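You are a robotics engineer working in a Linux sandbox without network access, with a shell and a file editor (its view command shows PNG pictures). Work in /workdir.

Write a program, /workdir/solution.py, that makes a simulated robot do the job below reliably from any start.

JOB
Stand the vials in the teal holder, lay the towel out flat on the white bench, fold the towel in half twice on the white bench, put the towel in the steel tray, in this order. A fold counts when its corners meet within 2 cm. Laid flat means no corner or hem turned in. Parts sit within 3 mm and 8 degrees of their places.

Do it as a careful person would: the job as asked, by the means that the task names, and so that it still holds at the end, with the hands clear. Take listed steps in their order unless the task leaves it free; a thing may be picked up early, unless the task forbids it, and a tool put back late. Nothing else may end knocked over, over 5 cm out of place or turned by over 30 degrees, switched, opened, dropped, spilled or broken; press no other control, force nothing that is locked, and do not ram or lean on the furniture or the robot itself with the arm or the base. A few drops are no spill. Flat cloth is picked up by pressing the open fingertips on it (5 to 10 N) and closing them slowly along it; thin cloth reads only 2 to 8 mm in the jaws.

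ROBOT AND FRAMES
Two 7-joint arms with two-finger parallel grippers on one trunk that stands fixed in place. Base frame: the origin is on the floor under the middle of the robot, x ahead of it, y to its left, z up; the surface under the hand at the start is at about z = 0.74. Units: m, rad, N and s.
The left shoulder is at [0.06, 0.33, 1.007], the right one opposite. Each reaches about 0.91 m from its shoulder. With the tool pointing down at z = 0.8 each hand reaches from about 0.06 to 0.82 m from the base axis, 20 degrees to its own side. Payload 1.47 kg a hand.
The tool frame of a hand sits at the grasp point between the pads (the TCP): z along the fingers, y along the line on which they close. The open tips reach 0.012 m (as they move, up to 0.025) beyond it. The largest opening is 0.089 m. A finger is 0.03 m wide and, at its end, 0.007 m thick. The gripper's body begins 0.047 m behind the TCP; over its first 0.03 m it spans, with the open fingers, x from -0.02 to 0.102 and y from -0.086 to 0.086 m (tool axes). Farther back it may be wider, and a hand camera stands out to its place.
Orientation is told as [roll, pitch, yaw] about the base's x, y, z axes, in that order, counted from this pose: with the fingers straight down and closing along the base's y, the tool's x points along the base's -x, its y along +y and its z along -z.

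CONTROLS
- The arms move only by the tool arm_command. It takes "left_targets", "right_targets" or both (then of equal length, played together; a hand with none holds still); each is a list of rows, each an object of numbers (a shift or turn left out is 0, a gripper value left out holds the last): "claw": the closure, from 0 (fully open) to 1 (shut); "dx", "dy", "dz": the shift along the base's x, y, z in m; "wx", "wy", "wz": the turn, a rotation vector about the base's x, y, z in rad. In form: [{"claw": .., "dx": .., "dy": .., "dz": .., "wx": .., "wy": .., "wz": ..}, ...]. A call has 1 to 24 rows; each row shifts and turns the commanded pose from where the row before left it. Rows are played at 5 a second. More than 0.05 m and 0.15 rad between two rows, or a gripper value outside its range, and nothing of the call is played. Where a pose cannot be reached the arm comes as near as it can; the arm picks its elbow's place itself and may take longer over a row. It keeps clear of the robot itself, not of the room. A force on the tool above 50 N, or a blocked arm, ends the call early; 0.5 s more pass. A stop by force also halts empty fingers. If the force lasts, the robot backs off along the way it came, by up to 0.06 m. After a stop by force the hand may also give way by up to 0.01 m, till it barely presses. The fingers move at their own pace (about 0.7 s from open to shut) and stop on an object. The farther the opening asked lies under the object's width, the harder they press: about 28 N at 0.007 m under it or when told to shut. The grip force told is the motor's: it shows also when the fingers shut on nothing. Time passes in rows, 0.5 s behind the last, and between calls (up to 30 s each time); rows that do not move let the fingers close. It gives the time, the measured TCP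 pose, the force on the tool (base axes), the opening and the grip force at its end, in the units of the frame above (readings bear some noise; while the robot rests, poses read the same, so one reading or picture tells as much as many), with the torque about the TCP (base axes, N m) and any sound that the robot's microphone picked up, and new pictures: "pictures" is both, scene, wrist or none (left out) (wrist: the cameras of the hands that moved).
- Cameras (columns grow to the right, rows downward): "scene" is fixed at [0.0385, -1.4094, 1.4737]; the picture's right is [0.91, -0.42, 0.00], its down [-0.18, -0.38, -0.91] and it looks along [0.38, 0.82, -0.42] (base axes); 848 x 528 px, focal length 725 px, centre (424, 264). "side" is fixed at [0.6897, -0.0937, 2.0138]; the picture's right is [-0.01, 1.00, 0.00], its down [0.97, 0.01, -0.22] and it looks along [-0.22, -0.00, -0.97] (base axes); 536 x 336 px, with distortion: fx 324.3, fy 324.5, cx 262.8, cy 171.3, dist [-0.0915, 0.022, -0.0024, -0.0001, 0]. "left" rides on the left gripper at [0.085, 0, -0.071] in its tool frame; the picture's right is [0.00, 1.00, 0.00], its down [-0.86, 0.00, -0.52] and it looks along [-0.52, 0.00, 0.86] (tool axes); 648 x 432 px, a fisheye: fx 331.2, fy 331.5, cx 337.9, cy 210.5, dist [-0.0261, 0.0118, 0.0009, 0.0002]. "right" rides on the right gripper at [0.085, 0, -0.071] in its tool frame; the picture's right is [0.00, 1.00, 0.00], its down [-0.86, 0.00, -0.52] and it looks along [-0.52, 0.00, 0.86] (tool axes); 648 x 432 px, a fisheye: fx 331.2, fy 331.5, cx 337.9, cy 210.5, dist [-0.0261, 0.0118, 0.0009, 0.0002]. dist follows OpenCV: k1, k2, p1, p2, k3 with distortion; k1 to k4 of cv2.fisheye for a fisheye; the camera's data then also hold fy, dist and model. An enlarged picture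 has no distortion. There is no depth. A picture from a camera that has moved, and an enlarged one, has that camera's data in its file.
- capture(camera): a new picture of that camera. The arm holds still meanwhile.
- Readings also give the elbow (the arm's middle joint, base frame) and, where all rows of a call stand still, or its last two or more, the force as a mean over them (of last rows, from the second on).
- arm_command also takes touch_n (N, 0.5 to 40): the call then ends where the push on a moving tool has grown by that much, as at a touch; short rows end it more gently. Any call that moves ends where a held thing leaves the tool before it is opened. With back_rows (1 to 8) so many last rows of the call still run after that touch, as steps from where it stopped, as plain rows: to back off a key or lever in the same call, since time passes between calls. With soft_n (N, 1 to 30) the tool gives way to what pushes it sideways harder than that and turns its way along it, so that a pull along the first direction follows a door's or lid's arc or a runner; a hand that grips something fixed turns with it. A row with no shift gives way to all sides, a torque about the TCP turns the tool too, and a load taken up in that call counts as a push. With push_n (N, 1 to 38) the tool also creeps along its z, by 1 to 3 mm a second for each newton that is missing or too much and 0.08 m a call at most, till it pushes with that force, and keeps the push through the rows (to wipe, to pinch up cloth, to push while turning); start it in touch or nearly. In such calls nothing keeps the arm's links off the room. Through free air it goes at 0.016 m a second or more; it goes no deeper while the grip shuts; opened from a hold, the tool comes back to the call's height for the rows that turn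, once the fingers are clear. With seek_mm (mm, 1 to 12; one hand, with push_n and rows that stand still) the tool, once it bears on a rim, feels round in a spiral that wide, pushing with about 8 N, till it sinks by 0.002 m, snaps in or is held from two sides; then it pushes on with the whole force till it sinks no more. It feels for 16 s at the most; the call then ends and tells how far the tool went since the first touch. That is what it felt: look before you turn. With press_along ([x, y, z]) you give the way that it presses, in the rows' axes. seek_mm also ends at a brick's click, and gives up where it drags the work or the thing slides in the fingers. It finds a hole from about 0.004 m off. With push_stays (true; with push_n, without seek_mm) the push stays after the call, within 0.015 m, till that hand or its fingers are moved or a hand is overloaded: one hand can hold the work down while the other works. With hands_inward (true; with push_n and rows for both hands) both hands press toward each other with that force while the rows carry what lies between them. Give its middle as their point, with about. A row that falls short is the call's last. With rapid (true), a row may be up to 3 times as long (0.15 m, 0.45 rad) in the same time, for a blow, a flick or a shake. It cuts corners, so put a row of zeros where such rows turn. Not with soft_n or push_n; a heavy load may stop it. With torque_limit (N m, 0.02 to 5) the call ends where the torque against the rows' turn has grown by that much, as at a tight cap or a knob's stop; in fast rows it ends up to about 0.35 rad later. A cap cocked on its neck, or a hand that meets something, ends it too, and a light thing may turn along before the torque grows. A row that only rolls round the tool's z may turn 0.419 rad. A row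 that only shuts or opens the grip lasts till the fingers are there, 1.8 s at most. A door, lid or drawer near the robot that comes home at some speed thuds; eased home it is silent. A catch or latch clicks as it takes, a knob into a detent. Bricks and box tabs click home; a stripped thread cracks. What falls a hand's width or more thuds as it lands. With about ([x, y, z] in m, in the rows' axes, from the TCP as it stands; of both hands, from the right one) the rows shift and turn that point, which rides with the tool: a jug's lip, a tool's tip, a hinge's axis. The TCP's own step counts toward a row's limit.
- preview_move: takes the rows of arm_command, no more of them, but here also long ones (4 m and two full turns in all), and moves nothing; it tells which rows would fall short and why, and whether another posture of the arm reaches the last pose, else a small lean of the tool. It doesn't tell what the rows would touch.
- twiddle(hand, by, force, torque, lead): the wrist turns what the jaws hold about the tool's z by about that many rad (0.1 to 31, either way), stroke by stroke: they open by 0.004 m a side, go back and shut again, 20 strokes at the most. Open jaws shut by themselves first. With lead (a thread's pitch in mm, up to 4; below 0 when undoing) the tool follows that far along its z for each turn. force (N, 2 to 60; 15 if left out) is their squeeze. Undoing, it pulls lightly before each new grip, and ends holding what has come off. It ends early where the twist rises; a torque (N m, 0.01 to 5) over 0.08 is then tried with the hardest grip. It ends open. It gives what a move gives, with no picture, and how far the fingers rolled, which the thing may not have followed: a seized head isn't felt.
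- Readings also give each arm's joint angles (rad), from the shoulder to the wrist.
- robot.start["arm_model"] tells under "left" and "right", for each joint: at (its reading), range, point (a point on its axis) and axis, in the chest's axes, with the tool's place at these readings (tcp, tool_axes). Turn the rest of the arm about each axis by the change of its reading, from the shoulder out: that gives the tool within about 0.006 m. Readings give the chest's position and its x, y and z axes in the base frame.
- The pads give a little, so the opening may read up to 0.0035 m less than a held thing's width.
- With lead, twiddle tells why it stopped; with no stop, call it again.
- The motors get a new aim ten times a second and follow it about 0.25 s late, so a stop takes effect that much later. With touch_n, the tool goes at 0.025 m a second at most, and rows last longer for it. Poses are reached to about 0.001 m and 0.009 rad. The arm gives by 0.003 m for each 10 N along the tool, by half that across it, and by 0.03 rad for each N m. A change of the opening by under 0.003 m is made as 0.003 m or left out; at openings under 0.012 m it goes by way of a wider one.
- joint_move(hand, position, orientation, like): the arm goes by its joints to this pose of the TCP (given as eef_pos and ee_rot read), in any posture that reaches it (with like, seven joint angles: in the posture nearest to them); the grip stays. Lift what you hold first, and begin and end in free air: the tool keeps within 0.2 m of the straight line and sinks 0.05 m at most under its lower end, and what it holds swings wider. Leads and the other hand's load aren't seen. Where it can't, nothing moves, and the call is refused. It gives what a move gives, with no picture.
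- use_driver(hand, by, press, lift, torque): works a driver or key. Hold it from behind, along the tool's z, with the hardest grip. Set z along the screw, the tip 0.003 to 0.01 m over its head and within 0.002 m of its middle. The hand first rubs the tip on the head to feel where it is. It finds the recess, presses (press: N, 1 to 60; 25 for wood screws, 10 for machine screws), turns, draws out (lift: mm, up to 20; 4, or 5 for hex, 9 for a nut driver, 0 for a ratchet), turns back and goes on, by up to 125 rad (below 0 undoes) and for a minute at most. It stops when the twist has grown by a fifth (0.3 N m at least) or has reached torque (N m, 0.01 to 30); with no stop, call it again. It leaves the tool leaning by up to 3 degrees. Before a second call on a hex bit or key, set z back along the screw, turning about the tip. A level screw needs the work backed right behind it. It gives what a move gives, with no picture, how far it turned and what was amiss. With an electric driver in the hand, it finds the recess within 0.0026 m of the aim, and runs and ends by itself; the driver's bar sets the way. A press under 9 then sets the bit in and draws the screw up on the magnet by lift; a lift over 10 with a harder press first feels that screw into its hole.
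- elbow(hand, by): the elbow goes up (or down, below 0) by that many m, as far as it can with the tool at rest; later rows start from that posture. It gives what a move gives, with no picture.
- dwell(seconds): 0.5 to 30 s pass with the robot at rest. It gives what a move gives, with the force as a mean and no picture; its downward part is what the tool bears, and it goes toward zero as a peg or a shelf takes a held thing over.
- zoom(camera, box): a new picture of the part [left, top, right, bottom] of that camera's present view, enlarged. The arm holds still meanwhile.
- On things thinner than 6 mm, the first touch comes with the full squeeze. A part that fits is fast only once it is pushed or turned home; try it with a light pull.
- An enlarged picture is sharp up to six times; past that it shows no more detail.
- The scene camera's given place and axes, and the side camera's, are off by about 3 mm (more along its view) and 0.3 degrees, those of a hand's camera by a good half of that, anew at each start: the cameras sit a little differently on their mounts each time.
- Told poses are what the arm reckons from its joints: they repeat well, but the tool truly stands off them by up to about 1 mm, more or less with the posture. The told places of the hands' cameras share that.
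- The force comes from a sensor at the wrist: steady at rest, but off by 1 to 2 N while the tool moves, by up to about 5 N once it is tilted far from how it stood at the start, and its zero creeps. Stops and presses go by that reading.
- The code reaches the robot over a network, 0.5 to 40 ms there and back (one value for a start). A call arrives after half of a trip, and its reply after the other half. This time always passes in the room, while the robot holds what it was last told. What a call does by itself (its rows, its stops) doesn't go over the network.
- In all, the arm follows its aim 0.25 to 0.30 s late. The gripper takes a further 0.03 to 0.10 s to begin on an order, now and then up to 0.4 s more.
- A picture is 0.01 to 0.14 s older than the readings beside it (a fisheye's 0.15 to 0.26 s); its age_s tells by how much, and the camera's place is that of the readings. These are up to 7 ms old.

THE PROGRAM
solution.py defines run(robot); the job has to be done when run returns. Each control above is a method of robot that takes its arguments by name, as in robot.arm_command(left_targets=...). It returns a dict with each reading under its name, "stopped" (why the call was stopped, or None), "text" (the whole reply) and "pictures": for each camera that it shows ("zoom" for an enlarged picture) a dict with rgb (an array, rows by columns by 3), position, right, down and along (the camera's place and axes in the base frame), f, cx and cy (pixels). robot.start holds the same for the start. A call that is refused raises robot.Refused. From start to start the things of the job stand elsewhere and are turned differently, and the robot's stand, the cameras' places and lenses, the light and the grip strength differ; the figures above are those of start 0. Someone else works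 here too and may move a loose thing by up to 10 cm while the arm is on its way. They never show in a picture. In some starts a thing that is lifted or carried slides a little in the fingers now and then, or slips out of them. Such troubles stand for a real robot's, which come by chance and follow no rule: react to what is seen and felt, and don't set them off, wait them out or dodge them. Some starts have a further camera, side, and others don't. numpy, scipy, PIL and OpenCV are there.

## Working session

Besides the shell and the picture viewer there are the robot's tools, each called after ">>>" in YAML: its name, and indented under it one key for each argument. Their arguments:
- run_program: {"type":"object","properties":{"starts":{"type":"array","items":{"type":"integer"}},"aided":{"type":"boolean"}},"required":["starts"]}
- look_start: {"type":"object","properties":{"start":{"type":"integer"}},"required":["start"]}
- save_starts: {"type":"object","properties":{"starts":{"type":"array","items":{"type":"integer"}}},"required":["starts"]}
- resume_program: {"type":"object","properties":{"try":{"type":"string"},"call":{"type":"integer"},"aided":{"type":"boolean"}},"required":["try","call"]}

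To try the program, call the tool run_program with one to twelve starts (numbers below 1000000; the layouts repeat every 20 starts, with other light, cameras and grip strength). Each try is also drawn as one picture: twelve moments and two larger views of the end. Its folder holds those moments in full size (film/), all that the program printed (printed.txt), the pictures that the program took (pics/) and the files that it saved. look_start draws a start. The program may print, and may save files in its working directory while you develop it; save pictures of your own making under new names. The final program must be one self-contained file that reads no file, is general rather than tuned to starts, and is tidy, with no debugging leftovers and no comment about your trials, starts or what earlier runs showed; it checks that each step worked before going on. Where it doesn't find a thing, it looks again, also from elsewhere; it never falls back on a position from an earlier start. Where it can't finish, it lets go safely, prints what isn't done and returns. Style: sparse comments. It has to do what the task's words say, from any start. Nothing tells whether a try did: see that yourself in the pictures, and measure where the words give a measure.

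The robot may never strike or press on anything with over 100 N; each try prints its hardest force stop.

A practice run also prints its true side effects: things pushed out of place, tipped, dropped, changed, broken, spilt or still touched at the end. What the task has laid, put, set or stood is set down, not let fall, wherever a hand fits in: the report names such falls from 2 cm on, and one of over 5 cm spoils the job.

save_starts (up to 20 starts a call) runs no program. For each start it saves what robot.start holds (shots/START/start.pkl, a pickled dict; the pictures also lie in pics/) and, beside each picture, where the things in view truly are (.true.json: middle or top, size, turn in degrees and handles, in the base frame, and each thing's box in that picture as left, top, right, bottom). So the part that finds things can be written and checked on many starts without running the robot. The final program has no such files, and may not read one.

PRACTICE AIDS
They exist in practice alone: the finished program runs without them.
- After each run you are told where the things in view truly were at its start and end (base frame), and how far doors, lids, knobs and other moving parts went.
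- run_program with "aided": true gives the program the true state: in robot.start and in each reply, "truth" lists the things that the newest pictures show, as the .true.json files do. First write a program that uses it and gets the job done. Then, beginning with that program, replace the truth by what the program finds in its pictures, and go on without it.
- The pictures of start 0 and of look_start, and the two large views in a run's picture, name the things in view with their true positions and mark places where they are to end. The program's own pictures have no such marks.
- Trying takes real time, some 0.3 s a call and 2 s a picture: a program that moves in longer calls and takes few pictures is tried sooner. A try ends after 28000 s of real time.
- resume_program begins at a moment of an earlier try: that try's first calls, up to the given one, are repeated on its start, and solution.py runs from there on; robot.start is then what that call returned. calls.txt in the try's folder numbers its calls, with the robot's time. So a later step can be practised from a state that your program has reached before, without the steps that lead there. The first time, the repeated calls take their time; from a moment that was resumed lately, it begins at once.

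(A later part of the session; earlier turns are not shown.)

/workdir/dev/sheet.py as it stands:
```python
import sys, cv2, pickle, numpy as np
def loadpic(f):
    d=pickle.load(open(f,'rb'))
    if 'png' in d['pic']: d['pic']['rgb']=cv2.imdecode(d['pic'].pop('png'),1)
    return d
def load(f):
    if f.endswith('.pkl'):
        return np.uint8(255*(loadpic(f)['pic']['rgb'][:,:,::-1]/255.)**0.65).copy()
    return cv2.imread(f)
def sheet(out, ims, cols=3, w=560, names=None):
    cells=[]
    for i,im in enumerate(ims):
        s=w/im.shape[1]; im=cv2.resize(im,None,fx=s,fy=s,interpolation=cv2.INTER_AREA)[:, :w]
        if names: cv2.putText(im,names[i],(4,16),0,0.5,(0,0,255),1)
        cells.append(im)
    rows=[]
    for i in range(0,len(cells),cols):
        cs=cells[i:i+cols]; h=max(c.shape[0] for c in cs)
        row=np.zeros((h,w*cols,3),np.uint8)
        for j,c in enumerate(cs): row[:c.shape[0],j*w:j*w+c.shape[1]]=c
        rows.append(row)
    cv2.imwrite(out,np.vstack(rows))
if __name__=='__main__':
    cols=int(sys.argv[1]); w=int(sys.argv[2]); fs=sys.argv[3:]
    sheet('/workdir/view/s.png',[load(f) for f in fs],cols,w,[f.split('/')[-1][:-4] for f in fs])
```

>>> run_program:
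  starts: [460,461,462,464,465,466,471,475,479,491,495,484]
  aided: true

```text
start 460: the program ran to its end; ended at 345 s after 189 calls; force stops 0; side effects: none; picture: runs/070_start460/film.png
truly, at the start (base frame, m): spore vial middle [0.261, 0.24, 0.774], turned -90.0 degrees; spore vial middle [0.261, 0.195, 0.774], turned -90.0 degrees; spore vial middle [0.261, 0.15, 0.774], turned -90.0 degrees; towel middle [0.473, 0.19, 0.761], its own corners [[0.473, 0.168, 0.741], [0.423, 0.067, 0.75], [0.546, 0.221, 0.741], [0.496, 0.336, 0.741]], 24% lying open; white bench top [0.543, -0.105, 0.74], turned -90.0 degrees; tray top [0.427, -0.415, 0.744], turned -90.0 degrees; measuring flask middle [0.809, 0.295, 0.845], turned -80.0 degrees; measuring cylinder middle [0.809, 0.515, 0.865], turned -100.0 degrees
truly, at the end (base frame, m): spore vial middle [0.281, -0.373, 0.774], turned -91.0 degrees; spore vial middle [0.281, -0.418, 0.774], turned -90.0 degrees; spore vial middle [0.281, -0.463, 0.774], turned -101.0 degrees; towel middle [0.417, -0.405, 0.747], its own corners [[0.489, -0.303, 0.751], [0.485, -0.307, 0.753], [0.475, -0.307, 0.745], [0.484, -0.307, 0.746]], 26% lying open; white bench top [0.543, -0.105, 0.74], turned -90.0 degrees; tray top [0.424, -0.417, 0.744], turned -90.0 degrees; steel tray middle [0.406, -0.417, 0.76], turned -90.0 degrees

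start 461: the program ran to its end; ended at 474 s after 262 calls; force stops 0; side effects: none; picture: runs/070_start461/film.png
truly, at the start (base frame, m): spore vial middle [0.261, 0.34, 0.774], turned -90.0 degrees; spore vial middle [0.261, 0.295, 0.774], turned -90.0 degrees; spore vial middle [0.261, 0.25, 0.774], turned -90.0 degrees; towel middle [0.473, 0.29, 0.761], its own corners [[0.473, 0.268, 0.741], [0.423, 0.167, 0.75], [0.546, 0.321, 0.741], [0.496, 0.436, 0.741]], 24% lying open; white bench top [0.543, -0.005, 0.74], turned -90.0 degrees; tray top [0.427, -0.315, 0.744], turned -90.0 degrees
truly, at the end (base frame, m): spore vial middle [0.284, -0.271, 0.774], turned -111.0 degrees; spore vial middle [0.284, -0.316, 0.774], turned -91.0 degrees; spore vial middle [0.284, -0.361, 0.774], turned -90.0 degrees; towel middle [0.553, -0.006, 0.744], its own corners [[0.648, 0.055, 0.751], [0.633, 0.054, 0.754], [0.648, 0.078, 0.741], [0.65, 0.082, 0.741]], 28% lying open; white bench top [0.543, -0.005, 0.74], turned -90.0 degrees; tray top [0.427, -0.315, 0.744], turned -90.0 degrees

start 462: the program ran to its end; ended at 312 s after 167 calls; force stops 0; side effects: none; picture: runs/070_start462/film.png
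truly, at the start (base frame, m): spore vial middle [0.261, 0.34, 0.774], turned -90.0 degrees; spore vial middle [0.261, 0.295, 0.774], turned -90.0 degrees; spore vial middle [0.261, 0.25, 0.774], turned -90.0 degrees; towel middle [0.473, 0.29, 0.761], its own corners [[0.473, 0.268, 0.741], [0.423, 0.167, 0.75], [0.546, 0.321, 0.741], [0.496, 0.436, 0.741]], 24% lying open; white bench top [0.543, -0.005, 0.74], turned -90.0 degrees; tray top [0.427, -0.315, 0.744], turned -90.0 degrees; steel tray middle [0.409, -0.315, 0.76], turned -90.0 degrees
truly, at the end (base frame, m): spore vial middle [0.283, -0.27, 0.774], turned -90.0 degrees; spore vial middle [0.284, -0.315, 0.774], turned -89.0 degrees; spore vial middle [0.284, -0.36, 0.774], turned -90.0 degrees; towel middle [0.427, -0.312, 0.748], its own corners [[0.52, -0.24, 0.75], [0.506, -0.237, 0.755], [0.512, -0.221, 0.745], [0.515, -0.223, 0.746]], 26% lying open; white bench top [0.543, -0.005, 0.74], turned -90.0 degrees; tray top [0.427, -0.315, 0.744], turned -90.0 degrees; steel tray middle [0.409, -0.315, 0.76], turned -90.0 degrees

start 464: the program ran to its end; ended at 311 s after 168 calls; force stops 0; side effects: none; picture: runs/070_start464/film.png
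truly, at the start (base frame, m): spore vial middle [0.361, 0.24, 0.774], turned -90.0 degrees; spore vial middle [0.361, 0.195, 0.774], turned -90.0 degrees; spore vial middle [0.361, 0.15, 0.774], turned -90.0 degrees; towel middle [0.573, 0.19, 0.761], its own corners [[0.573, 0.168, 0.741], [0.523, 0.067, 0.75], [0.646, 0.221, 0.741], [0.596, 0.336, 0.741]], 24% lying open; white bench top [0.643, -0.105, 0.74], turned -90.0 degrees; tray top [0.527, -0.415, 0.744], turned -90.0 degrees; steel tray middle [0.509, -0.415, 0.76], turned -90.0 degrees
truly, at the end (base frame, m): spore vial middle [0.384, -0.371, 0.774], turned -90.0 degrees; spore vial middle [0.384, -0.415, 0.774], turned -91.0 degrees; spore vial middle [0.384, -0.46, 0.774], turned -90.0 degrees; towel middle [0.525, -0.406, 0.747], its own corners [[0.609, -0.317, 0.746], [0.6, -0.313, 0.756], [0.604, -0.318, 0.745], [0.61, -0.32, 0.745]], 27% lying open; white bench top [0.643, -0.105, 0.74], turned -90.0 degrees; tray top [0.527, -0.415, 0.744], turned -90.0 degrees; steel tray middle [0.509, -0.415, 0.76], turned -90.0 degrees

start 465: the program ran to its end; ended at 314 s after 168 calls; force stops 0; side effects: none; picture: runs/070_start465/film.png
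truly, at the start (base frame, m): spore vial middle [0.261, 0.24, 0.774], turned -90.0 degrees; spore vial middle [0.261, 0.195, 0.774], turned -90.0 degrees; spore vial middle [0.261, 0.15, 0.774], turned -90.0 degrees; towel middle [0.473, 0.19, 0.761], its own corners [[0.473, 0.168, 0.741], [0.423, 0.067, 0.75], [0.546, 0.221, 0.741], [0.496, 0.336, 0.741]], 24% lying open; white bench top [0.543, -0.105, 0.74], turned -90.0 degrees; tray top [0.427, -0.415, 0.744], turned -90.0 degrees; steel tray middle [0.409, -0.415, 0.76], turned -90.0 degrees
truly, at the end (base frame, m): spore vial middle [0.284, -0.37, 0.774], turned -63.0 degrees; spore vial middle [0.284, -0.415, 0.774], turned -89.0 degrees; spore vial middle [0.284, -0.461, 0.774], turned -89.0 degrees; towel middle [0.432, -0.407, 0.747], its own corners [[0.513, -0.318, 0.752], [0.507, -0.318, 0.754], [0.503, -0.312, 0.745], [0.507, -0.312, 0.747]], 26% lying open; white bench top [0.543, -0.105, 0.74], turned -90.0 degrees; tray top [0.427, -0.415, 0.744], turned -90.0 degrees; steel tray middle [0.409, -0.415, 0.76], turned -90.0 degrees

start 466: the program ran to its end; ended at 343 s after 184 calls; force stops 0; side effects: none; picture: runs/070_start466/film.png
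truly, at the start (base frame, m): spore vial middle [0.311, 0.24, 0.774], turned -90.0 degrees; spore vial middle [0.311, 0.195, 0.774], turned -90.0 degrees; spore vial middle [0.311, 0.15, 0.774], turned -90.0 degrees; towel middle [0.523, 0.19, 0.761], its own corners [[0.523, 0.168, 0.741], [0.473, 0.067, 0.75], [0.596, 0.221, 0.741], [0.546, 0.336, 0.741]], 24% lying open; white bench top [0.593, -0.105, 0.74], turned -90.0 degrees; tray top [0.477, -0.415, 0.744], turned -90.0 degrees
truly, at the end (base frame, m): spore vial middle [0.333, -0.372, 0.774], turned -101.0 degrees; spore vial middle [0.333, -0.417, 0.774], turned -105.0 degrees; spore vial middle [0.333, -0.461, 0.774], turned -91.0 degrees; towel middle [0.472, -0.411, 0.748], its own corners [[0.559, -0.331, 0.753], [0.54, -0.326, 0.755], [0.556, -0.32, 0.745], [0.554, -0.317, 0.745]], 26% lying open; white bench top [0.593, -0.105, 0.74], turned -90.0 degrees; tray top [0.476, -0.416, 0.744], turned -90.0 degrees; steel tray middle [0.458, -0.416, 0.76], turned -90.0 degrees

start 471: the program ran to its end; ended at 397 s after 209 calls; force stops 0; side effects: none; picture: runs/070_start471/film.png
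truly, at the start (base frame, m): spore vial middle [0.411, 0.29, 0.774], turned -90.0 degrees; spore vial middle [0.411, 0.245, 0.774], turned -90.0 degrees; spore vial middle [0.411, 0.2, 0.774], turned -90.0 degrees; towel middle [0.623, 0.24, 0.761], its own corners [[0.623, 0.218, 0.741], [0.573, 0.117, 0.75], [0.696, 0.271, 0.741], [0.646, 0.386, 0.741]], 24% lying open; white bench top [0.693, -0.055, 0.74], turned -90.0 degrees; tray top [0.577, -0.365, 0.744], turned -90.0 degrees; steel tray middle [0.559, -0.365, 0.76], turned -90.0 degrees
truly, at the end (base frame, m): spore vial middle [0.433, -0.322, 0.774], turned -89.0 degrees; spore vial middle [0.433, -0.368, 0.774], turned -89.0 degrees; spore vial middle [0.433, -0.412, 0.774], turned -78.0 degrees; towel middle [0.574, -0.362, 0.748], its own corners [[0.663, -0.284, 0.751], [0.646, -0.28, 0.755], [0.662, -0.272, 0.745], [0.66, -0.27, 0.745]], 27% lying open; white bench top [0.693, -0.055, 0.74], turned -90.0 degrees; tray top [0.576, -0.366, 0.744], turned -90.0 degrees; steel tray middle [0.558, -0.366, 0.76], turned -90.0 degrees

start 475: the program ran to its end; ended at 315 s after 166 calls; force stops 0; side effects: none; picture: runs/070_start475/film.png
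truly, at the start (base frame, m): spore vial middle [0.411, 0.29, 0.774], turned -90.0 degrees; spore vial middle [0.411, 0.245, 0.774], turned -90.0 degrees; spore vial middle [0.411, 0.2, 0.774], turned -90.0 degrees; towel middle [0.623, 0.24, 0.761], its own corners [[0.623, 0.218, 0.741], [0.573, 0.117, 0.75], [0.696, 0.271, 0.741], [0.646, 0.386, 0.741]], 24% lying open; white bench top [0.693, -0.055, 0.74], turned -90.0 degrees; tray top [0.577, -0.365, 0.744], turned -90.0 degrees; funnel lid middle [0.424, 0.675, 0.752], turned -90.0 degrees; steel tray middle [0.559, -0.365, 0.76], turned -90.0 degrees
truly, at the end (base frame, m): spore vial middle [0.435, -0.321, 0.774], turned -90.0 degrees; spore vial middle [0.435, -0.366, 0.774], turned -91.0 degrees; spore vial middle [0.435, -0.411, 0.774], turned -100.0 degrees; towel middle [0.58, -0.354, 0.747], its own corners [[0.665, -0.265, 0.751], [0.658, -0.263, 0.752], [0.66, -0.269, 0.745], [0.663, -0.268, 0.747]], 26% lying open; white bench top [0.693, -0.055, 0.74], turned -90.0 degrees; tray top [0.577, -0.366, 0.744], turned -90.0 degrees; steel tray middle [0.559, -0.366, 0.76], turned -90.0 degrees

start 479: the program ran to its end; ended at 167 s after 94 calls; force stops 0; side effects: none; picture: runs/070_start479/film.png
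truly, at the start (base frame, m): spore vial middle [0.311, 0.39, 0.774], turned -90.0 degrees; spore vial middle [0.311, 0.345, 0.774], turned -90.0 degrees; spore vial middle [0.311, 0.3, 0.774], turned -90.0 degrees; towel middle [0.523, 0.34, 0.761], its own corners [[0.523, 0.318, 0.741], [0.473, 0.217, 0.75], [0.596, 0.371, 0.741], [0.546, 0.486, 0.741]], 24% lying open; white bench top [0.593, 0.045, 0.74], turned -90.0 degrees; tray top [0.477, -0.265, 0.744], turned -90.0 degrees; steel tray middle [0.459, -0.265, 0.76], turned -90.0 degrees
truly, at the end (base frame, m): spore vial middle [0.333, -0.221, 0.774], turned -46.0 degrees; spore vial middle [0.342, -0.158, 0.747], turned -1.0 degrees; spore vial middle [0.335, -0.311, 0.774], turned -90.0 degrees; towel middle [0.523, 0.34, 0.761], its own corners [[0.523, 0.318, 0.741], [0.473, 0.217, 0.75], [0.596, 0.371, 0.741], [0.546, 0.486, 0.741]], 24% lying open; white bench top [0.593, 0.045, 0.74], turned -90.0 degrees; tray top [0.477, -0.265, 0.744], turned -90.0 degrees; steel tray middle [0.459, -0.265, 0.76], turned -90.0 degrees; funnel lid middle [0.324, 0.775, 0.752], turned -90.0 degrees; guard filter middle [0.449, 0.845, 0.765], turned -90.0 degrees

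start 491: the program ran to its end; ended at 204 s after 109 calls; force stops 0; side effects: none; picture: runs/070_start491/film.png
truly, at the start (base frame, m): spore vial middle [0.411, 0.29, 0.774], turned -90.0 degrees; spore vial middle [0.411, 0.245, 0.774], turned -90.0 degrees; spore vial middle [0.411, 0.2, 0.774], turned -90.0 degrees; towel middle [0.623, 0.24, 0.761], its own corners [[0.623, 0.218, 0.741], [0.573, 0.117, 0.75], [0.696, 0.271, 0.741], [0.646, 0.386, 0.741]], 24% lying open; white bench top [0.693, -0.055, 0.74], turned -90.0 degrees; tray top [0.577, -0.365, 0.744], turned -90.0 degrees; steel tray middle [0.559, -0.365, 0.76], turned -90.0 degrees
truly, at the end (base frame, m): spore vial middle [0.433, -0.32, 0.774], turned -90.0 degrees; spore vial middle [0.434, -0.366, 0.774], turned -89.0 degrees; spore vial middle [0.435, -0.411, 0.774], turned -118.0 degrees; towel middle [0.541, 0.013, 0.742], its own corners [[0.363, 0.098, 0.742], [0.361, 0.096, 0.741], [0.717, 0.097, 0.741], [0.716, 0.089, 0.764]], 50% lying open; white bench top [0.693, -0.055, 0.74], turned -90.0 degrees; tray top [0.577, -0.365, 0.744], turned -90.0 degrees; steel tray middle [0.559, -0.365, 0.76], turned -90.0 degrees

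start 495: the program ran to its end; ended at 305 s after 162 calls; force stops 0; side effects: none; picture: runs/070_start495/film.png
truly, at the start (base frame, m): spore vial middle [0.411, 0.29, 0.774], turned -90.0 degrees; spore vial middle [0.411, 0.245, 0.774], turned -90.0 degrees; spore vial middle [0.411, 0.2, 0.774], turned -90.0 degrees; towel middle [0.623, 0.24, 0.761], its own corners [[0.623, 0.218, 0.741], [0.573, 0.117, 0.75], [0.696, 0.271, 0.741], [0.646, 0.386, 0.741]], 24% lying open; white bench top [0.693, -0.055, 0.74], turned -90.0 degrees; tray top [0.577, -0.365, 0.744], turned -90.0 degrees; steel tray middle [0.559, -0.365, 0.76], turned -90.0 degrees
truly, at the end (base frame, m): spore vial middle [0.433, -0.321, 0.774], turned -90.0 degrees; spore vial middle [0.434, -0.366, 0.774], turned -91.0 degrees; spore vial middle [0.434, -0.41, 0.774], turned -91.0 degrees; towel middle [0.573, -0.353, 0.747], its own corners [[0.653, -0.264, 0.752], [0.647, -0.259, 0.755], [0.646, -0.261, 0.745], [0.652, -0.259, 0.747]], 26% lying open; white bench top [0.693, -0.055, 0.74], turned -90.0 degrees; tray top [0.577, -0.365, 0.744], turned -90.0 degrees; steel tray middle [0.559, -0.365, 0.76], turned -90.0 degrees

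start 484: the program ran to its end; ended at 298 s after 172 calls; force stops 0; side effects: none; picture: runs/070_start484/film.png
truly, at the start (base frame, m): spore vial middle [0.361, 0.24, 0.774], turned -90.0 degrees; spore vial middle [0.361, 0.195, 0.774], turned -90.0 degrees; spore vial middle [0.361, 0.15, 0.774], turned -90.0 degrees; towel middle [0.573, 0.19, 0.761], its own corners [[0.573, 0.168, 0.741], [0.523, 0.067, 0.75], [0.646, 0.221, 0.741], [0.596, 0.336, 0.741]], 24% lying open; white bench top [0.643, -0.105, 0.74], turned -90.0 degrees; tray top [0.527, -0.415, 0.744], turned -90.0 degrees; steel tray middle [0.509, -0.415, 0.76], turned -90.0 degrees
truly, at the end (base frame, m): spore vial middle [0.379, -0.372, 0.774], turned -89.0 degrees; spore vial middle [0.379, -0.417, 0.774], turned -90.0 degrees; spore vial middle [0.379, -0.462, 0.774], turned -90.0 degrees; towel middle [0.729, 0.026, 0.75], its own corners [[0.733, 0.15, 0.767], [0.609, 0.044, 0.741], [0.681, -0.017, 0.743], [0.737, -0.178, 0.753]], 29% lying open; white bench top [0.643, -0.105, 0.74], turned -90.0 degrees; tray top [0.522, -0.416, 0.744], turned -90.0 degrees
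```

```bash
cd /workdir && cat dev/ends.py | head -40; python3 dev/ends.py runs/070*; for s in 461 479 491 484; do echo == $s; grep -h -E "FAILED|DONE|== |NOTE" runs/070_start$s/log.txt | tr '\n' ' '; echo; done
```

```text
# ends.py dirs : corner x positions (mm) through the flip
import sys,re,numpy as np
for d in sys.argv[1:]:
    t=open(d+'/log.txt').read()
    if '== fold_again' not in t: continue
    pre,t=t.split('== fold_again')[:2]; t=t.split('== stow')[0]
    T=[np.array(eval(m))*1000 for m in re.findall(r'TRUE n\d+ open \S+ top \S+ (\[\[.*?\]\])',pre[-400:]+t)]
    o=np.argsort(-T[0][:,0]); far=re.findall(r'# far \[(\S+)',t)
    print(d[-3:],' | '.join(' '.join('%d'%x for x in c[o][:,0]) for c in T[:1]+T[-2:]),'far',far,'z',T[-2][o][2:,2]-740, re.findall(r'sides \[.*?\]',t)[-1], re.findall(r'L n\d (\[.*?\] r\[.*?\])',t[t.rindex('# far'):])[:2])
460 667 667 311 310 | 667 665 660 669 | 667 665 660 669 far ['0.667', '0.665'] z [9. 5.] sides [0.177 0.18  0.18  0.176] ['[0.6385,0.0907,0.7838] r[0.34,0.05,1.58]', '[0.6657,0.0929,0.8544] r[0.23,0.09,1.58]']
461 662 654 304 298 | 653 652 657 649 | 653 652 657 649 far ['0.6641', '0.6576'] z [11. 15.] sides [0.179 0.174 0.182 0.183] ['[0.6311,0.0859,0.7833] r[0.36,0.04,1.58]', '[0.6581,0.0873,0.8539] r[0.25,0.09,1.59]']
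462 669 663 311 307 | 663 658 664 657 | 663 658 664 657 far ['0.6715', '0.66'] z [4. 9.] sides [0.183 0.179 0.181 0.183] ['[0.633,0.0924,0.783] r[0.36,0.04,1.59]', '[0.6603,0.0947,0.8541] r[0.25,0.09,1.59]']
464 675 670 320 314 | 675 671 674 665 | 675 671 674 665 far ['0.677', '0.668'] z [ 1. 11.] sides [0.173 0.176 0.19  0.183] ['[0.641,0.0896,0.7836] r[0.34,0.05,1.58]', '[0.6682,0.0918,0.8529] r[0.23,0.09,1.59]']
465 666 664 311 310 | 664 661 666 657 | 664 661 666 657 far ['0.671', '0.663'] z [ 8. 11.] sides [0.181 0.177 0.178 0.181] ['[0.6356,0.0912,0.783] r[0.36,0.04,1.58]', '[0.6624,0.0927,0.854] r[0.23,0.09,1.58]']
466 668 662 309 309 | 662 660 653 663 | 662 660 653 663 far ['0.6675', '0.66'] z [12.  8.] sides [0.184 0.178 0.182 0.18 ] ['[0.633,0.0891,0.784] r[0.36,0.04,1.58]', '[0.6604,0.0903,0.8539] r[0.25,0.08,1.58]']
471 719 719 363 362 | 718 717 721 711 | 718 717 721 711 far ['0.724', '0.7155'] z [ 5. 12.] sides [0.178 0.179 0.181 0.185] ['[0.6846,0.0874,0.7836] r[0.19,0.1,1.57]', '[0.7111,0.088,0.8529] r[0.06,0.15,1.57]']
475 721 719 368 363 | 714 713 715 708 | 714 713 715 708 far ['0.7252', '0.7157'] z [7. 8.] sides [0.178 0.178 0.184 0.183] ['[0.6848,0.0916,0.7845] r[0.19,0.1,1.59]', '[0.7124,0.0934,0.8545] r[0.08,0.15,1.59]']
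495 725 721 367 365 | 722 719 722 712 | 722 719 722 712 far ['0.7253', '0.7153'] z [ 9. 12.] sides [0.18  0.179 0.178 0.179] ['[0.685,0.0908,0.7843] r[0.19,0.11,1.58]', '[0.7126,0.0927,0.8539] r[0.08,0.14,1.58]']
== 461
  # == spread   # NOTE diag   # NOTE hem   # == fold_once   # == fold_again   # == stow   # FAILED the towel did not come to lie as it should 
== 479
  # FAILED the vials would not all go into the holder 
== 491
  # == spread   # NOTE diag   # NOTE hem   # == fold_once   # FAILED the towel did not come to lie as it should 
== 484
  # == spread   # NOTE diag   # NOTE diag   # NOTE shake   # NOTE diag   # NOTE diag   # FAILED the towel did not come to lie as it should 
```

```bash
cd /workdir && cut -c1-260 runs/070_start479/log.txt | sed -n 18,62p
```

```text
15 arm_command 1s t=24.1 L n3 [0.3332,-0.311,0.8411] r[-0.0,-0.0,1.57] F[-0.3,0.0,-0.2] w0.0144 g28 j7 -0.40 
16 arm_command 5s t=26.8 L n11 [0.3341,-0.3107,0.8123] r[0.0,0.0,1.56] F[-0.1,0.0,0.1] w0.0144 g28 j7 -0.41 {'touch_n': 5.0}
  # short [ 0.0006 -0.0001  0.0013]
17 arm_command 2s t=28.7 L n4 [0.3341,-0.3105,0.8723] r[0.0,0.0,1.56] F[-0.1,0.2,0.0] w0.0360 g0 j7 -0.41 
18 arm_command 5s t=34.0 L n24 [0.3096,0.3458,0.8769] r[0.0,-0.0,-1.58] F[-0.2,0.4,0.1] w0.0360 g0 j7 1.83 
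19 arm_command 1s t=34.8 L n1 [0.3101,0.3457,0.8771] r[0.0,0.0,-1.58] F[-0.2,0.1,-0.2] w0.0360 g0 j7 1.83 
20 capture 2s {'camera': 'left'} [[0.523,0.318,0.741],[0.473,0.217,0.75],[0.596,0.371,0.741],[0.546,0.486,0.741]] open 0.24 top 0.813
  # cap [0.3108 0.3473] [0. 0.]
21 arm_command 1s t=36.2 L n4 [0.3099,0.3472,0.8107] r[-0.0,0.0,-1.57] F[-0.4,0.4,-0.3] w0.0360 g0 j7 1.83 
22 arm_command 2s t=37.5 L n1 [0.3099,0.3471,0.8111] r[-0.0,0.0,-1.57] F[0.1,0.2,0.0] w0.0144 g29 j7 1.83 
23 arm_command 2s t=38.9 L n4 [0.3099,0.3473,0.8599] r[-0.0,0.0,-1.58] F[0.0,0.2,0.1] w0.0144 g28 j7 1.84 
24 arm_command 5s t=42.0 L n20 [0.3266,-0.0885,0.8586] r[-0.01,0.0,-1.57] F[0.1,-0.1,0.0] w0.0000 g23 j7 2.56  !! stopped in row 14 (left hand): the held thing left the tool; the commanded pose is now the measured one
25 arm_command 4s t=44.6 L n10 [0.299,0.2201,1.1391] r[0.0,-0.01,-1.0] F[0.0,-0.4,-0.1] w0.0160 g0 j7 2.75 R n10 [0.2992,-0.2199,1.1398] r[-0.01,0.15,-0.0] F[0.6,-0.1,0.3] w0.0157 g0 j7 -2.65 
26 arm_command 4s t=47.9 L n14 [0.2998,0.2198,1.1391] r[-0.0,0.01,0.27] F[0.3,0.2,-0.4] w0.0160 g0 j7 -1.21 
27 arm_command 3s t=49.3 L n4 [0.2994,0.2197,1.1395] r[0.01,0.15,0.0] F[0.0,0.1,-0.2] w0.0160 g0 j7 -1.38 R n4 [0.2993,-0.2202,1.1398] r[-0.0,0.15,-0.0] F[0.3,0.0,0.1] w0.0157 g0 j7 -2.65 
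28 capture 2s {'camera': 'left'} [[0.523,0.318,0.741],[0.473,0.217,0.75],[0.596,0.371,0.741],[0.546,0.486,0.741]] open 0.24 top 0.813
29 capture 2s {'camera': 'right'} [[0.523,0.318,0.741],[0.473,0.217,0.75],[0.596,0.371,0.741],[0.546,0.486,0.741]] open 0.24 top 0.813
  # stock [array([0.3098, 0.3897]), array([ 0.3219, -0.0233])] [array([ 0.3341, -0.2675]), array([ 0.3341, -0.2225])] 1
30 arm_command 3s t=52.2 R n11 [0.3799,-0.6201,1.1397] r[-0.0,0.15,-1.03] F[0.6,0.3,-0.1] w0.0157 g0 j7 -2.87 
31 joint_move 2s t=54.0 L n0 [0.2994,0.2198,1.1395] r[0.01,0.15,0.0] F[-0.2,0.2,-0.1] w0.0160 g0 j7 -1.38 R n0 [0.3797,-0.6198,1.1397] r[-0.0,0.15,-1.03] F[0.1,0.1,0.2] w0.0157 g0 j7 -2.87 {'hand': 'right','position': [0.38,-0.62,1.1400000000000001],'orientati
32 arm_command 5s t=57.6 L n15 [0.3209,-0.0229,0.8778] r[0.0,0.0,1.57] F[0.0,0.3,-0.1] w0.0360 g0 j7 0.17 
33 capture 2s {'camera': 'left'} [[0.523,0.318,0.741],[0.473,0.217,0.75],[0.596,0.371,0.741],[0.546,0.486,0.741]] open 0.24 top 0.813
  # cap [ 0.324  -0.0232] [-0. -0.]
34 arm_command 2s t=59.1 L n4 [0.3237,-0.023,0.8104] r[-0.0,0.0,1.56] F[-0.3,0.3,-0.1] w0.0360 g0 j7 0.19 
35 arm_command 2s t=60.3 L n1 [0.3238,-0.024,0.8114] r[-0.0,0.0,1.56] F[-0.1,0.1,0.2] w0.0141 g28 j7 0.19 
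36 arm_command 3s t=61.6 L n4 [0.3237,-0.0236,0.8589] r[-0.0,0.0,1.56] F[0.2,0.0,-0.3] w0.0141 g27 j7 0.17 
37 arm_command 3s t=63.0 L n8 [0.3284,-0.126,0.8589] r[-0.0,-0.0,1.57] F[-0.2,-0.3,-0.5] w0.0141 g28 j7 0.19  !! left hand out of reach,approached as far as the arm can: row 4 (row 4: joint 1 at its end (1 is at the shoulder); short by 0.027 m and 0.0 rad)
38 capture 2s {'camera': 'left'} [[0.523,0.318,0.741],[0.473,0.217,0.75],[0.596,0.371,0.741],[0.546,0.486,0.741]] open 0.24 top 0.813
  # hole [ 0.3331 -0.2185]
39 arm_command 2s t=63.9 L n1 [0.3289,-0.1249,0.8864] r[-0.0,-0.0,1.57] F[0.2,0.2,0.2] w0.0141 g28 j7 0.18 
40 arm_command 1s t=64.6 L n4 [0.3285,-0.1267,0.8867] r[-0.0,-0.0,1.57] F[-0.4,0.1,-0.2] w0.0141 g28 j7 0.16  !! left hand out of reach,approached as far as the arm can: row 1 (row 1: joint 1 at its end (1 is at the shoulder); short by 0.023 m and 0.0 rad)
41 capture 3s {'camera': 'left'} [[0.523,0.318,0.741],[0.473,0.217,0.75],[0.596,0.371,0.741],[0.546,0.486,0.741]] open 0.24 top 0.813
  # hole [ 0.3336 -0.2205]
42 arm_command 2s t=65.6 L n9 [0.3283,-0.1268,0.8868] r[-0.0,-0.0,1.57] F[-0.1,0.3,-0.1] w0.0141 g27 j7 0.16  !! left hand out of reach,approached as far as the arm can: row 1 (row 1: joint 1 at its end (1 is at the shoulder); short by 0.019 m and 0.0 rad)
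43 arm_command 3s t=67.3 L n24 [0.3342,-0.1301,0.885] r[-0.01,0.02,1.59] F[-0.1,0.3,0.3] w0.0141 g28 j7 0.14 {'touch_n': 5.0} !! left hand out of reach,approached as far as the arm can: row 6 (row 6: joint 1 at its end (1 is at the shoulder); short by 0.005 m 
  # short [0.0006 0.0912 0.0736]
44 arm_command 3s t=68.5 L n24 [0.3369,-0.1313,0.8845] r[-0.01,0.02,1.59] F[-0.1,0.2,-0.5] w0.0141 g28 j7 0.19 {'touch_n': 5.0} !! left hand out of reach,approached as far as the arm can: row 3 (row 3: joint 1 at its end (1 is at the shoulder); short by 0.005 
  # short [0.0033 0.09   0.0731]
45 arm_command 2s t=69.6 L n24 [0.3384,-0.1339,0.8829] r[-0.01,0.03,1.59] F[-0.2,0.4,-0.1] w0.0141 g28 j7 0.15 {'touch_n': 5.0} !! left hand out of reach,approached as far as the arm can: row 3 (row 3: joint 1 at its end (1 is at the shoulder); short by 0.005 
  # short [0.0048 0.0874 0.0715]
46 arm_command 20s t=82.2 L n2 [0.3396,-0.1331,0.8481] r[-0.01,0.03,1.6] F[-0.3,0.1,0.2] w0.0141 g28 j7 0.17 {'push_n': 6.0,'seek_mm': 5.0,'press_along': [0,0,-1]} !! left hand out of reach,approached as far as the arm can: row 2 (row 2: joint 1 at its end (1 
47 arm_command 3s t=83.7 L n4 [0.3385,-0.1334,0.9076] r[-0.01,0.03,1.6] F[-0.1,0.1,-0.1] w0.0360 g0 j7 0.18 
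48 arm_command 7s t=89.0 L n24 [0.3073,0.3883,0.8778] r[-0.0,-0.0,-1.58] F[-0.3,0.0,0.0] w0.0360 g0 j7 2.19 
49 arm_command 1s t=89.8 L n1 [0.3072,0.3881,0.8776] r[0.0,0.0,-1.58] F[-0.2,0.2,0.1] w0.0360 g0 j7 2.19 
50 capture 2s {'camera': 'left'} [[0.523,0.318,0.741],[0.473,0.217,0.75],[0.596,0.371,0.741],[0.546,0.486,0.741]] open 0.24 top 0.813
```

```bash
cd /workdir && cat dev/stows.py; python3 dev/stows.py runs/070*; python3 dev/flips.py runs/070*
```

```text
import sys,re,numpy as np
for d in sys.argv[1:]:
    t=open(d+'/log.txt').read()
    if '== stow' not in t: continue
    pre,t=t.split('== stow')[:2]
    q=np.array(eval(re.findall(r'quad (\[\[.*?\]\])',pre)[-1])); 
    out=[d[-3:], re.findall(r'sides (\[.*?\])',pre)[-1].replace('0.','')]
    for l in t.split('pack corner')[0].split('\n'):
        m=re.search(r'R n(\d+) \[(.*?)\] r\S+ F\[(.*?)\] w(\S+) g(\d+)',l)
        if m and float(m[2].split(',')[2])<.8: out.append('%.1f/g%s/F%.0f'%(1000*float(m[4]),m[5],float(m[3].split(',')[2])))
        if 'widths' in l: out.append('|')
    out.append(re.findall(r'pack corner (.*)',t)[0] if 'pack corner' in t else '')
    print(*out)
460 [177 18  18  176] 38.5/g1/F2 38.9/g1/F6 22.7/g1/F6 14.8/g8/F6 9.4/g20/F7 4.3/g12/F0 | [0.4838 0.1006] [0.4887 0.0868]
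461 [179 174 182 183] 38.2/g0/F2 38.6/g2/F7 22.2/g3/F6 13.3/g5/F7 6.2/g10/F7 2.3/g26/F0 | [0.4686 0.0964] [0.4627 0.0875]
462 [183 179 181 183] 38.4/g0/F2 38.8/g1/F6 22.4/g2/F8 13.9/g4/F8 4.4/g7/F7 3.1/g4/F-0 | [0.4813 0.0979] [0.4719 0.0849]
464 [173 176 19  183] 37.6/g0/F2 38.1/g1/F6 24.5/g1/F9 14.5/g6/F7 6.0/g17/F10 4.1/g28/F-0 | [0.491  0.0915] [0.4808 0.0793]
465 [181 177 178 181] 37.7/g0/F3 37.9/g1/F7 24.4/g1/F6 13.2/g2/F6 5.2/g7/F7 4.8/g6/F-0 | [0.4844 0.0974] [0.4704 0.0829]
466 [184 178 182 18 ] 38.4/g0/F1 38.8/g0/F6 22.0/g3/F5 12.7/g3/F6 4.7/g4/F6 2.9/g28/F0 | [0.4819 0.0959] [0.472  0.0811]
471 [178 179 181 185] 38.0/g0/F3 38.4/g1/F6 23.9/g2/F7 12.4/g2/F5 3.6/g7/F6 3.2/g6/F0 | [0.5409 0.1002] [0.531  0.0902]
475 [178 178 184 183] 38.4/g0/F1 38.9/g1/F6 23.9/g2/F6 12.8/g2/F5 4.0/g28/F4 4.0/g27/F-0 | [0.5352 0.093 ] [0.5283 0.0878]
495 [18  179 178 179] 37.5/g0/F3 37.5/g0/F6 23.9/g1/F6 13.3/g3/F5 8.7/g15/F8 5.6/g5/F-0 | [0.5435 0.0985] [0.5354 0.0896]
070:460 s127-212 r29 m8 D279 [[25,-25,98,48],[50,-50,104,218],[0,9,0,0]] | d h h | D1,2 | z22,26 w2.9,2.9 s176-180 r3 m6 D13 [[1,-1,-6,3],[1,-1,8,6],[2,0,8,4]] | w4.3 z10,7 w6.1,4.3 s176-182 r2 m4 D16 [[4,-4,6,10],[0,0,0,4],[1,0,8,6]] DONE
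070:461 s130-225 r27 m11 D279 [[25,-25,98,48],[50,-50,104,218],[0,9,0,0]] | d h | D8,21 | z23,19 w2.7,2.7 s174-183 r3 m8 D19 [[0,0,4,-4],[3,-3,-6,-9],[0,0,10,14]] | w2.3 z10,14 w10.1,2.3 z10,14 w10.5,2.3 z10,14 w10.5,2.3 s177-194 r3 m15 D24 [[1,-1,2,-12],[3,-3,-11,-12],[0,0,9,14]] w2.7 z11,14 w10.5,2.7 z11,14 w10.5,2.7 z11,14 w10.5,2.7 s180-202 r14 m21 D30 [[1,-1,0,-14],[2,-2,-21,-21],[0,0,9,13]] w2.0 z11,14 w10.5,2.0 z11,14 w10.5,2.0 z11,14 w10.5,2.0 s179-202 r17 m21 D35 [[1,-1,-1,-16],[2,-2,-25,-26],[0,0,10,13]] FAILED the tow
070:462 s128-225 r28 m12 D279 [[25,-25,98,48],[50,-50,104,218],[0,9,0,0]] | d h | D6,8 | z30,25 w2.4,2.4 s179-183 r2 m5 D10 [[2,-2,4,-4],[1,-1,-5,1],[1,0,3,8]] | w3.1 z6,11 w5.1,3.1 s177-188 r3 m10 D21 [[2,-2,6,-8],[-1,1,-18,-15],[1,0,5,10]] DONE
070:464 s127-214 r28 m9 D279 [[25,-25,98,48],[50,-50,104,218],[0,9,0,0]] | d h | D5,16 | z32,22 w2.7,2.4 s173-190 r3 m7 D19 [[2,-2,1,-8],[0,0,10,14],[1,0,0,10]] | w4.1 z2,12 w5.3,4.1 s176-188 r4 m8 D16 [[3,-3,2,-7],[-1,1,2,6],[0,0,1,11]] DONE
070:465 s128-214 r29 m9 D279 [[25,-25,98,48],[50,-50,104,218],[0,9,0,0]] | d h | D4,8 | z26,21 w2.8,2.4 s177-181 r2 m6 D13 [[2,-2,4,-6],[2,-2,0,6],[1,0,7,10]] | w4.8 z10,12 w4.3,4.8 s174-183 r2 m4 D14 [[2,-2,8,2],[0,0,-6,-6],[2,0,7,9]] DONE
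070:466 s135-210 r29 m9 D279 [[25,-25,98,48],[50,-50,104,218],[0,9,0,0]] | d h | D5,6 | z20,25 w2.5,2.5 s178-184 r2 m5 D14 [[1,-1,-8,2],[2,-2,0,-2],[1,0,11,7]] | w2.9 z12,9 w10.4,2.9 z12,10 w10.8,2.9 z12,10 w4.7,2.9 s173-184 r3 m10 D20 [[-1,1,-15,4],[2,-2,-8,-12],[0,0,10,8]] DONE
070:471 s124-228 r29 m19 D279 [[25,-25,98,48],[50,-50,104,218],[0,9,0,0]] | d h | D4,8 | z31,22 w2.3,2.3 s178-185 r2 m5 D14 [[0,0,4,-6],[2,-2,-4,2],[1,0,4,11]] | w3.2 z6,13 w11.1,3.2 z6,13 w10.7,3.2 z7,13 w8.0,3.2 s174-184 r3 m4 D22 [[0,0,-2,-20],[2,-2,-8,2],[1,0,6,11]] w4.0 z7,12 w4.4,3.6 s175-184 r5 m8 D20 [[-1,1,2,-15],[1,-1,-13,-9],[0,0,6,10]] DONE
070:475 s118-223 r26 m18 D279 [[25,-25,98,48],[50,-50,104,218],[0,9,0,0]] | d h | D4,5 | z24,23 w2.7,2.3 s178-184 r2 m6 D13 [[0,0,2,-6],[2,-2,4,8],[2,0,6,7]] | w4.0 z7,8 w6.3,4.0 s176-186 r2 m5 D9 [[2,-2,4,-4],[0,0,4,6],[2,0,6,7]] DONE
070:479 FAILED the via
070:484 s131-214 r28 m10 D279 [[25,-25,98,48],[50,-50,104,218],[0,9,0,0]] | d d s d d FAILED the tow
070:491 s123-227 r30 m19 D279 [[25,-25,98,48],[50,-50,104,218],[0,9,0,0]] | d h | D3,24 D3,24 FAILED the tow
070:495 s122-226 r28 m19 D279 [[25,-25,98,48],[50,-50,104,218],[0,9,0,0]] | d h | D2,6 | z26,23 w2.5,2.5 s178-180 r2 m5 D15 [[2,-2,2,-8],[2,-2,-3,6],[1,0,8,11]] | w5.6 z8,12 w4.7,5.6 s177-182 r3 m5 D10 [[3,-3,4,-2],[1,-1,-4,1],[2,0,7,10]] DONE
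```

```bash
cd /workdir && python3 dev/stows.py runs/069* runs/068* runs/067*; cat dev/peeks.py; python3 dev/peeks.py raised:0 3 520 runs/070_start{460,464,465,475,495,461,462,466,471}
```

```text
444 [182 18  165 18 ] 38.9/g0/F3 38.9/g1/F6 24.5/g1/F8 11.3/g7/F6 4.8/g28/F8 4.3/g28/F-1 | [0.4933 0.0942] [0.4852 0.0806]
449 [182 181 175 182] 37.6/g0/F2 38.0/g1/F8 22.4/g2/F9 14.4/g5/F7 8.4/g24/F9 4.0/g28/F-0 | [0.4735 0.0946] [0.469  0.0803]
450 [185 178 185 181] 37.5/g1/F3 38.1/g1/F6 21.9/g2/F6 13.5/g5/F6 7.6/g11/F8 2.4/g28/F-0 | 2.4/g28/F7 38.3/g0/F2 38.9/g2/F6 21.9/g2/F6 14.0/g5/F7 7.3/g15/F7 4.1/g7/F-0 | [0.4709 0.0966] [0.4566 0.074 ]
451 [187 181 165 182] 37.4/g0/F1 38.1/g2/F6 38.1/g2/F8 23.4/g1/F8 14.3/g5/F7 6.6/g9/F7 4.6/g23/F-0 | [0.5526 0.1002] [0.5457 0.0915]
452 [177 179 188 181] 37.5/g0/F1 37.5/g1/F6 24.0/g0/F1 12.5/g1/F2 4.5/g5/F2 2.5/g28/F-1 | 2.5/g28/F1 38.0/g0/F2 38.7/g1/F6 21.5/g2/F8 13.5/g5/F7 4.0/g6/F6 4.0/g6/F-1 | [0.4903 0.0893] [0.4709 0.0737]
453 [184 181 17  18 ] 37.6/g0/F1 38.0/g1/F6 24.3/g1/F7 12.7/g5/F6 6.8/g10/F6 4.0/g28/F0 | [0.4721 0.0903] [0.4603 0.0748]
454 [167 18  182 174] 38.4/g1/F2 38.7/g1/F6 24.0/g1/F6 13.1/g4/F6 6.1/g14/F6 4.5/g28/F0 | [0.4898 0.0918] [0.482  0.0851]
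456 [186 181 175 18 ] 37.5/g0/F2 38.1/g2/F7 24.3/g1/F7 12.4/g5/F8 6.7/g10/F8 2.4/g28/F-0 | 2.4/g28/F4 37.5/g0/F1 38.1/g1/F6 22.4/g2/F7 14.3/g6/F8 5.7/g20/F8 4.9/g18/F-0 | [0.4638 0.094 ] [0.4568 0.0772]
457 [18  18  184 179] 38.4/g0/F2 38.8/g1/F7 24.0/g1/F7 13.6/g4/F6 7.6/g22/F9 4.4/g28/F-0 | [0.4776 0.0931] [0.4685 0.0851]
458 [182 177 178 18 ] 37.2/g0/F2 37.6/g1/F6 24.0/g1/F8 13.6/g4/F7 7.7/g26/F10 4.8/g19/F0 | [0.4773 0.0969] [0.4688 0.0842]
459 [184 181 178 18 ] 38.0/g1/F4 38.0/g1/F6 23.7/g1/F6 12.3/g3/F6 4.4/g22/F7 4.4/g22/F-0 | [0.4723 0.1444] [0.46   0.1298]
400 [183 178 178 183] 38.4/g0/F1 38.8/g1/F8 24.3/g1/F8 12.7/g2/F7 6.8/g24/F9 4.7/g18/F-1 | [0.4681 0.0907] [0.4557 0.081 ]
402 [184 178 177 183] 37.6/g0/F3 38.0/g2/F6 21.6/g1/F6 13.2/g4/F5 7.2/g25/F9 4.8/g18/F-0 | [0.4713 0.1038] [0.4602 0.0887]
404 [182 18  173 184] 38.3/g1/F2 38.9/g2/F7 24.0/g1/F7 13.5/g7/F7 7.6/g23/F10 4.3/g28/F0 | [0.481  0.0889] [0.4718 0.0746]
407 [178 184 178 179] 38.2/g0/F2 38.2/g0/F6 24.2/g1/F7 11.7/g3/F7 3.1/g11/F6 3.1/g11/F-0 | [0.4751 0.0936] [0.4621 0.08  ]
423 [179 173 181 181] 37.8/g0/F3 37.8/g1/F6 23.8/g0/F6 12.5/g2/F5 4.7/g21/F5 4.3/g22/F0 | [0.4794 0.1   ] [0.4665 0.0943]
428 [183 179 185 18 ] 38.4/g0/F1 38.9/g2/F8 22.5/g2/F9 13.7/g2/F7 8.0/g14/F7 4.4/g28/F0 | [0.4755 0.0934] [0.4646 0.0813]
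# peeks.py kinds cols width dirs : zoom pictures of the given peek kinds (kind[:index])
import sys, re
sys.path.insert(0, '/workdir/dev')
from sheet import *
kinds = sys.argv[1].split(','); cols = int(sys.argv[2]); w = int(sys.argv[3]); ims = []; names = []
for d in sys.argv[4:]:
    P = re.findall(r'peek (\w+) (\d+)', open(d + '/log.txt').read())
    for k in kinds:
        k, i, back = (k.split(':') + ['0', '0'])[:3]
        ns = [int(n) for kk, n in P if kk == k]
        try:
            n = ns[int(i)] - int(back); ims.append(load('%s/p%03d_zoom.pkl' % (d, n))); names.append('%s:%d %s' % (d.split('start')[-1], n, k))
        except (IndexError, OSError): pass
sheet('/workdir/view/s.png', ims, cols, w, names)
```

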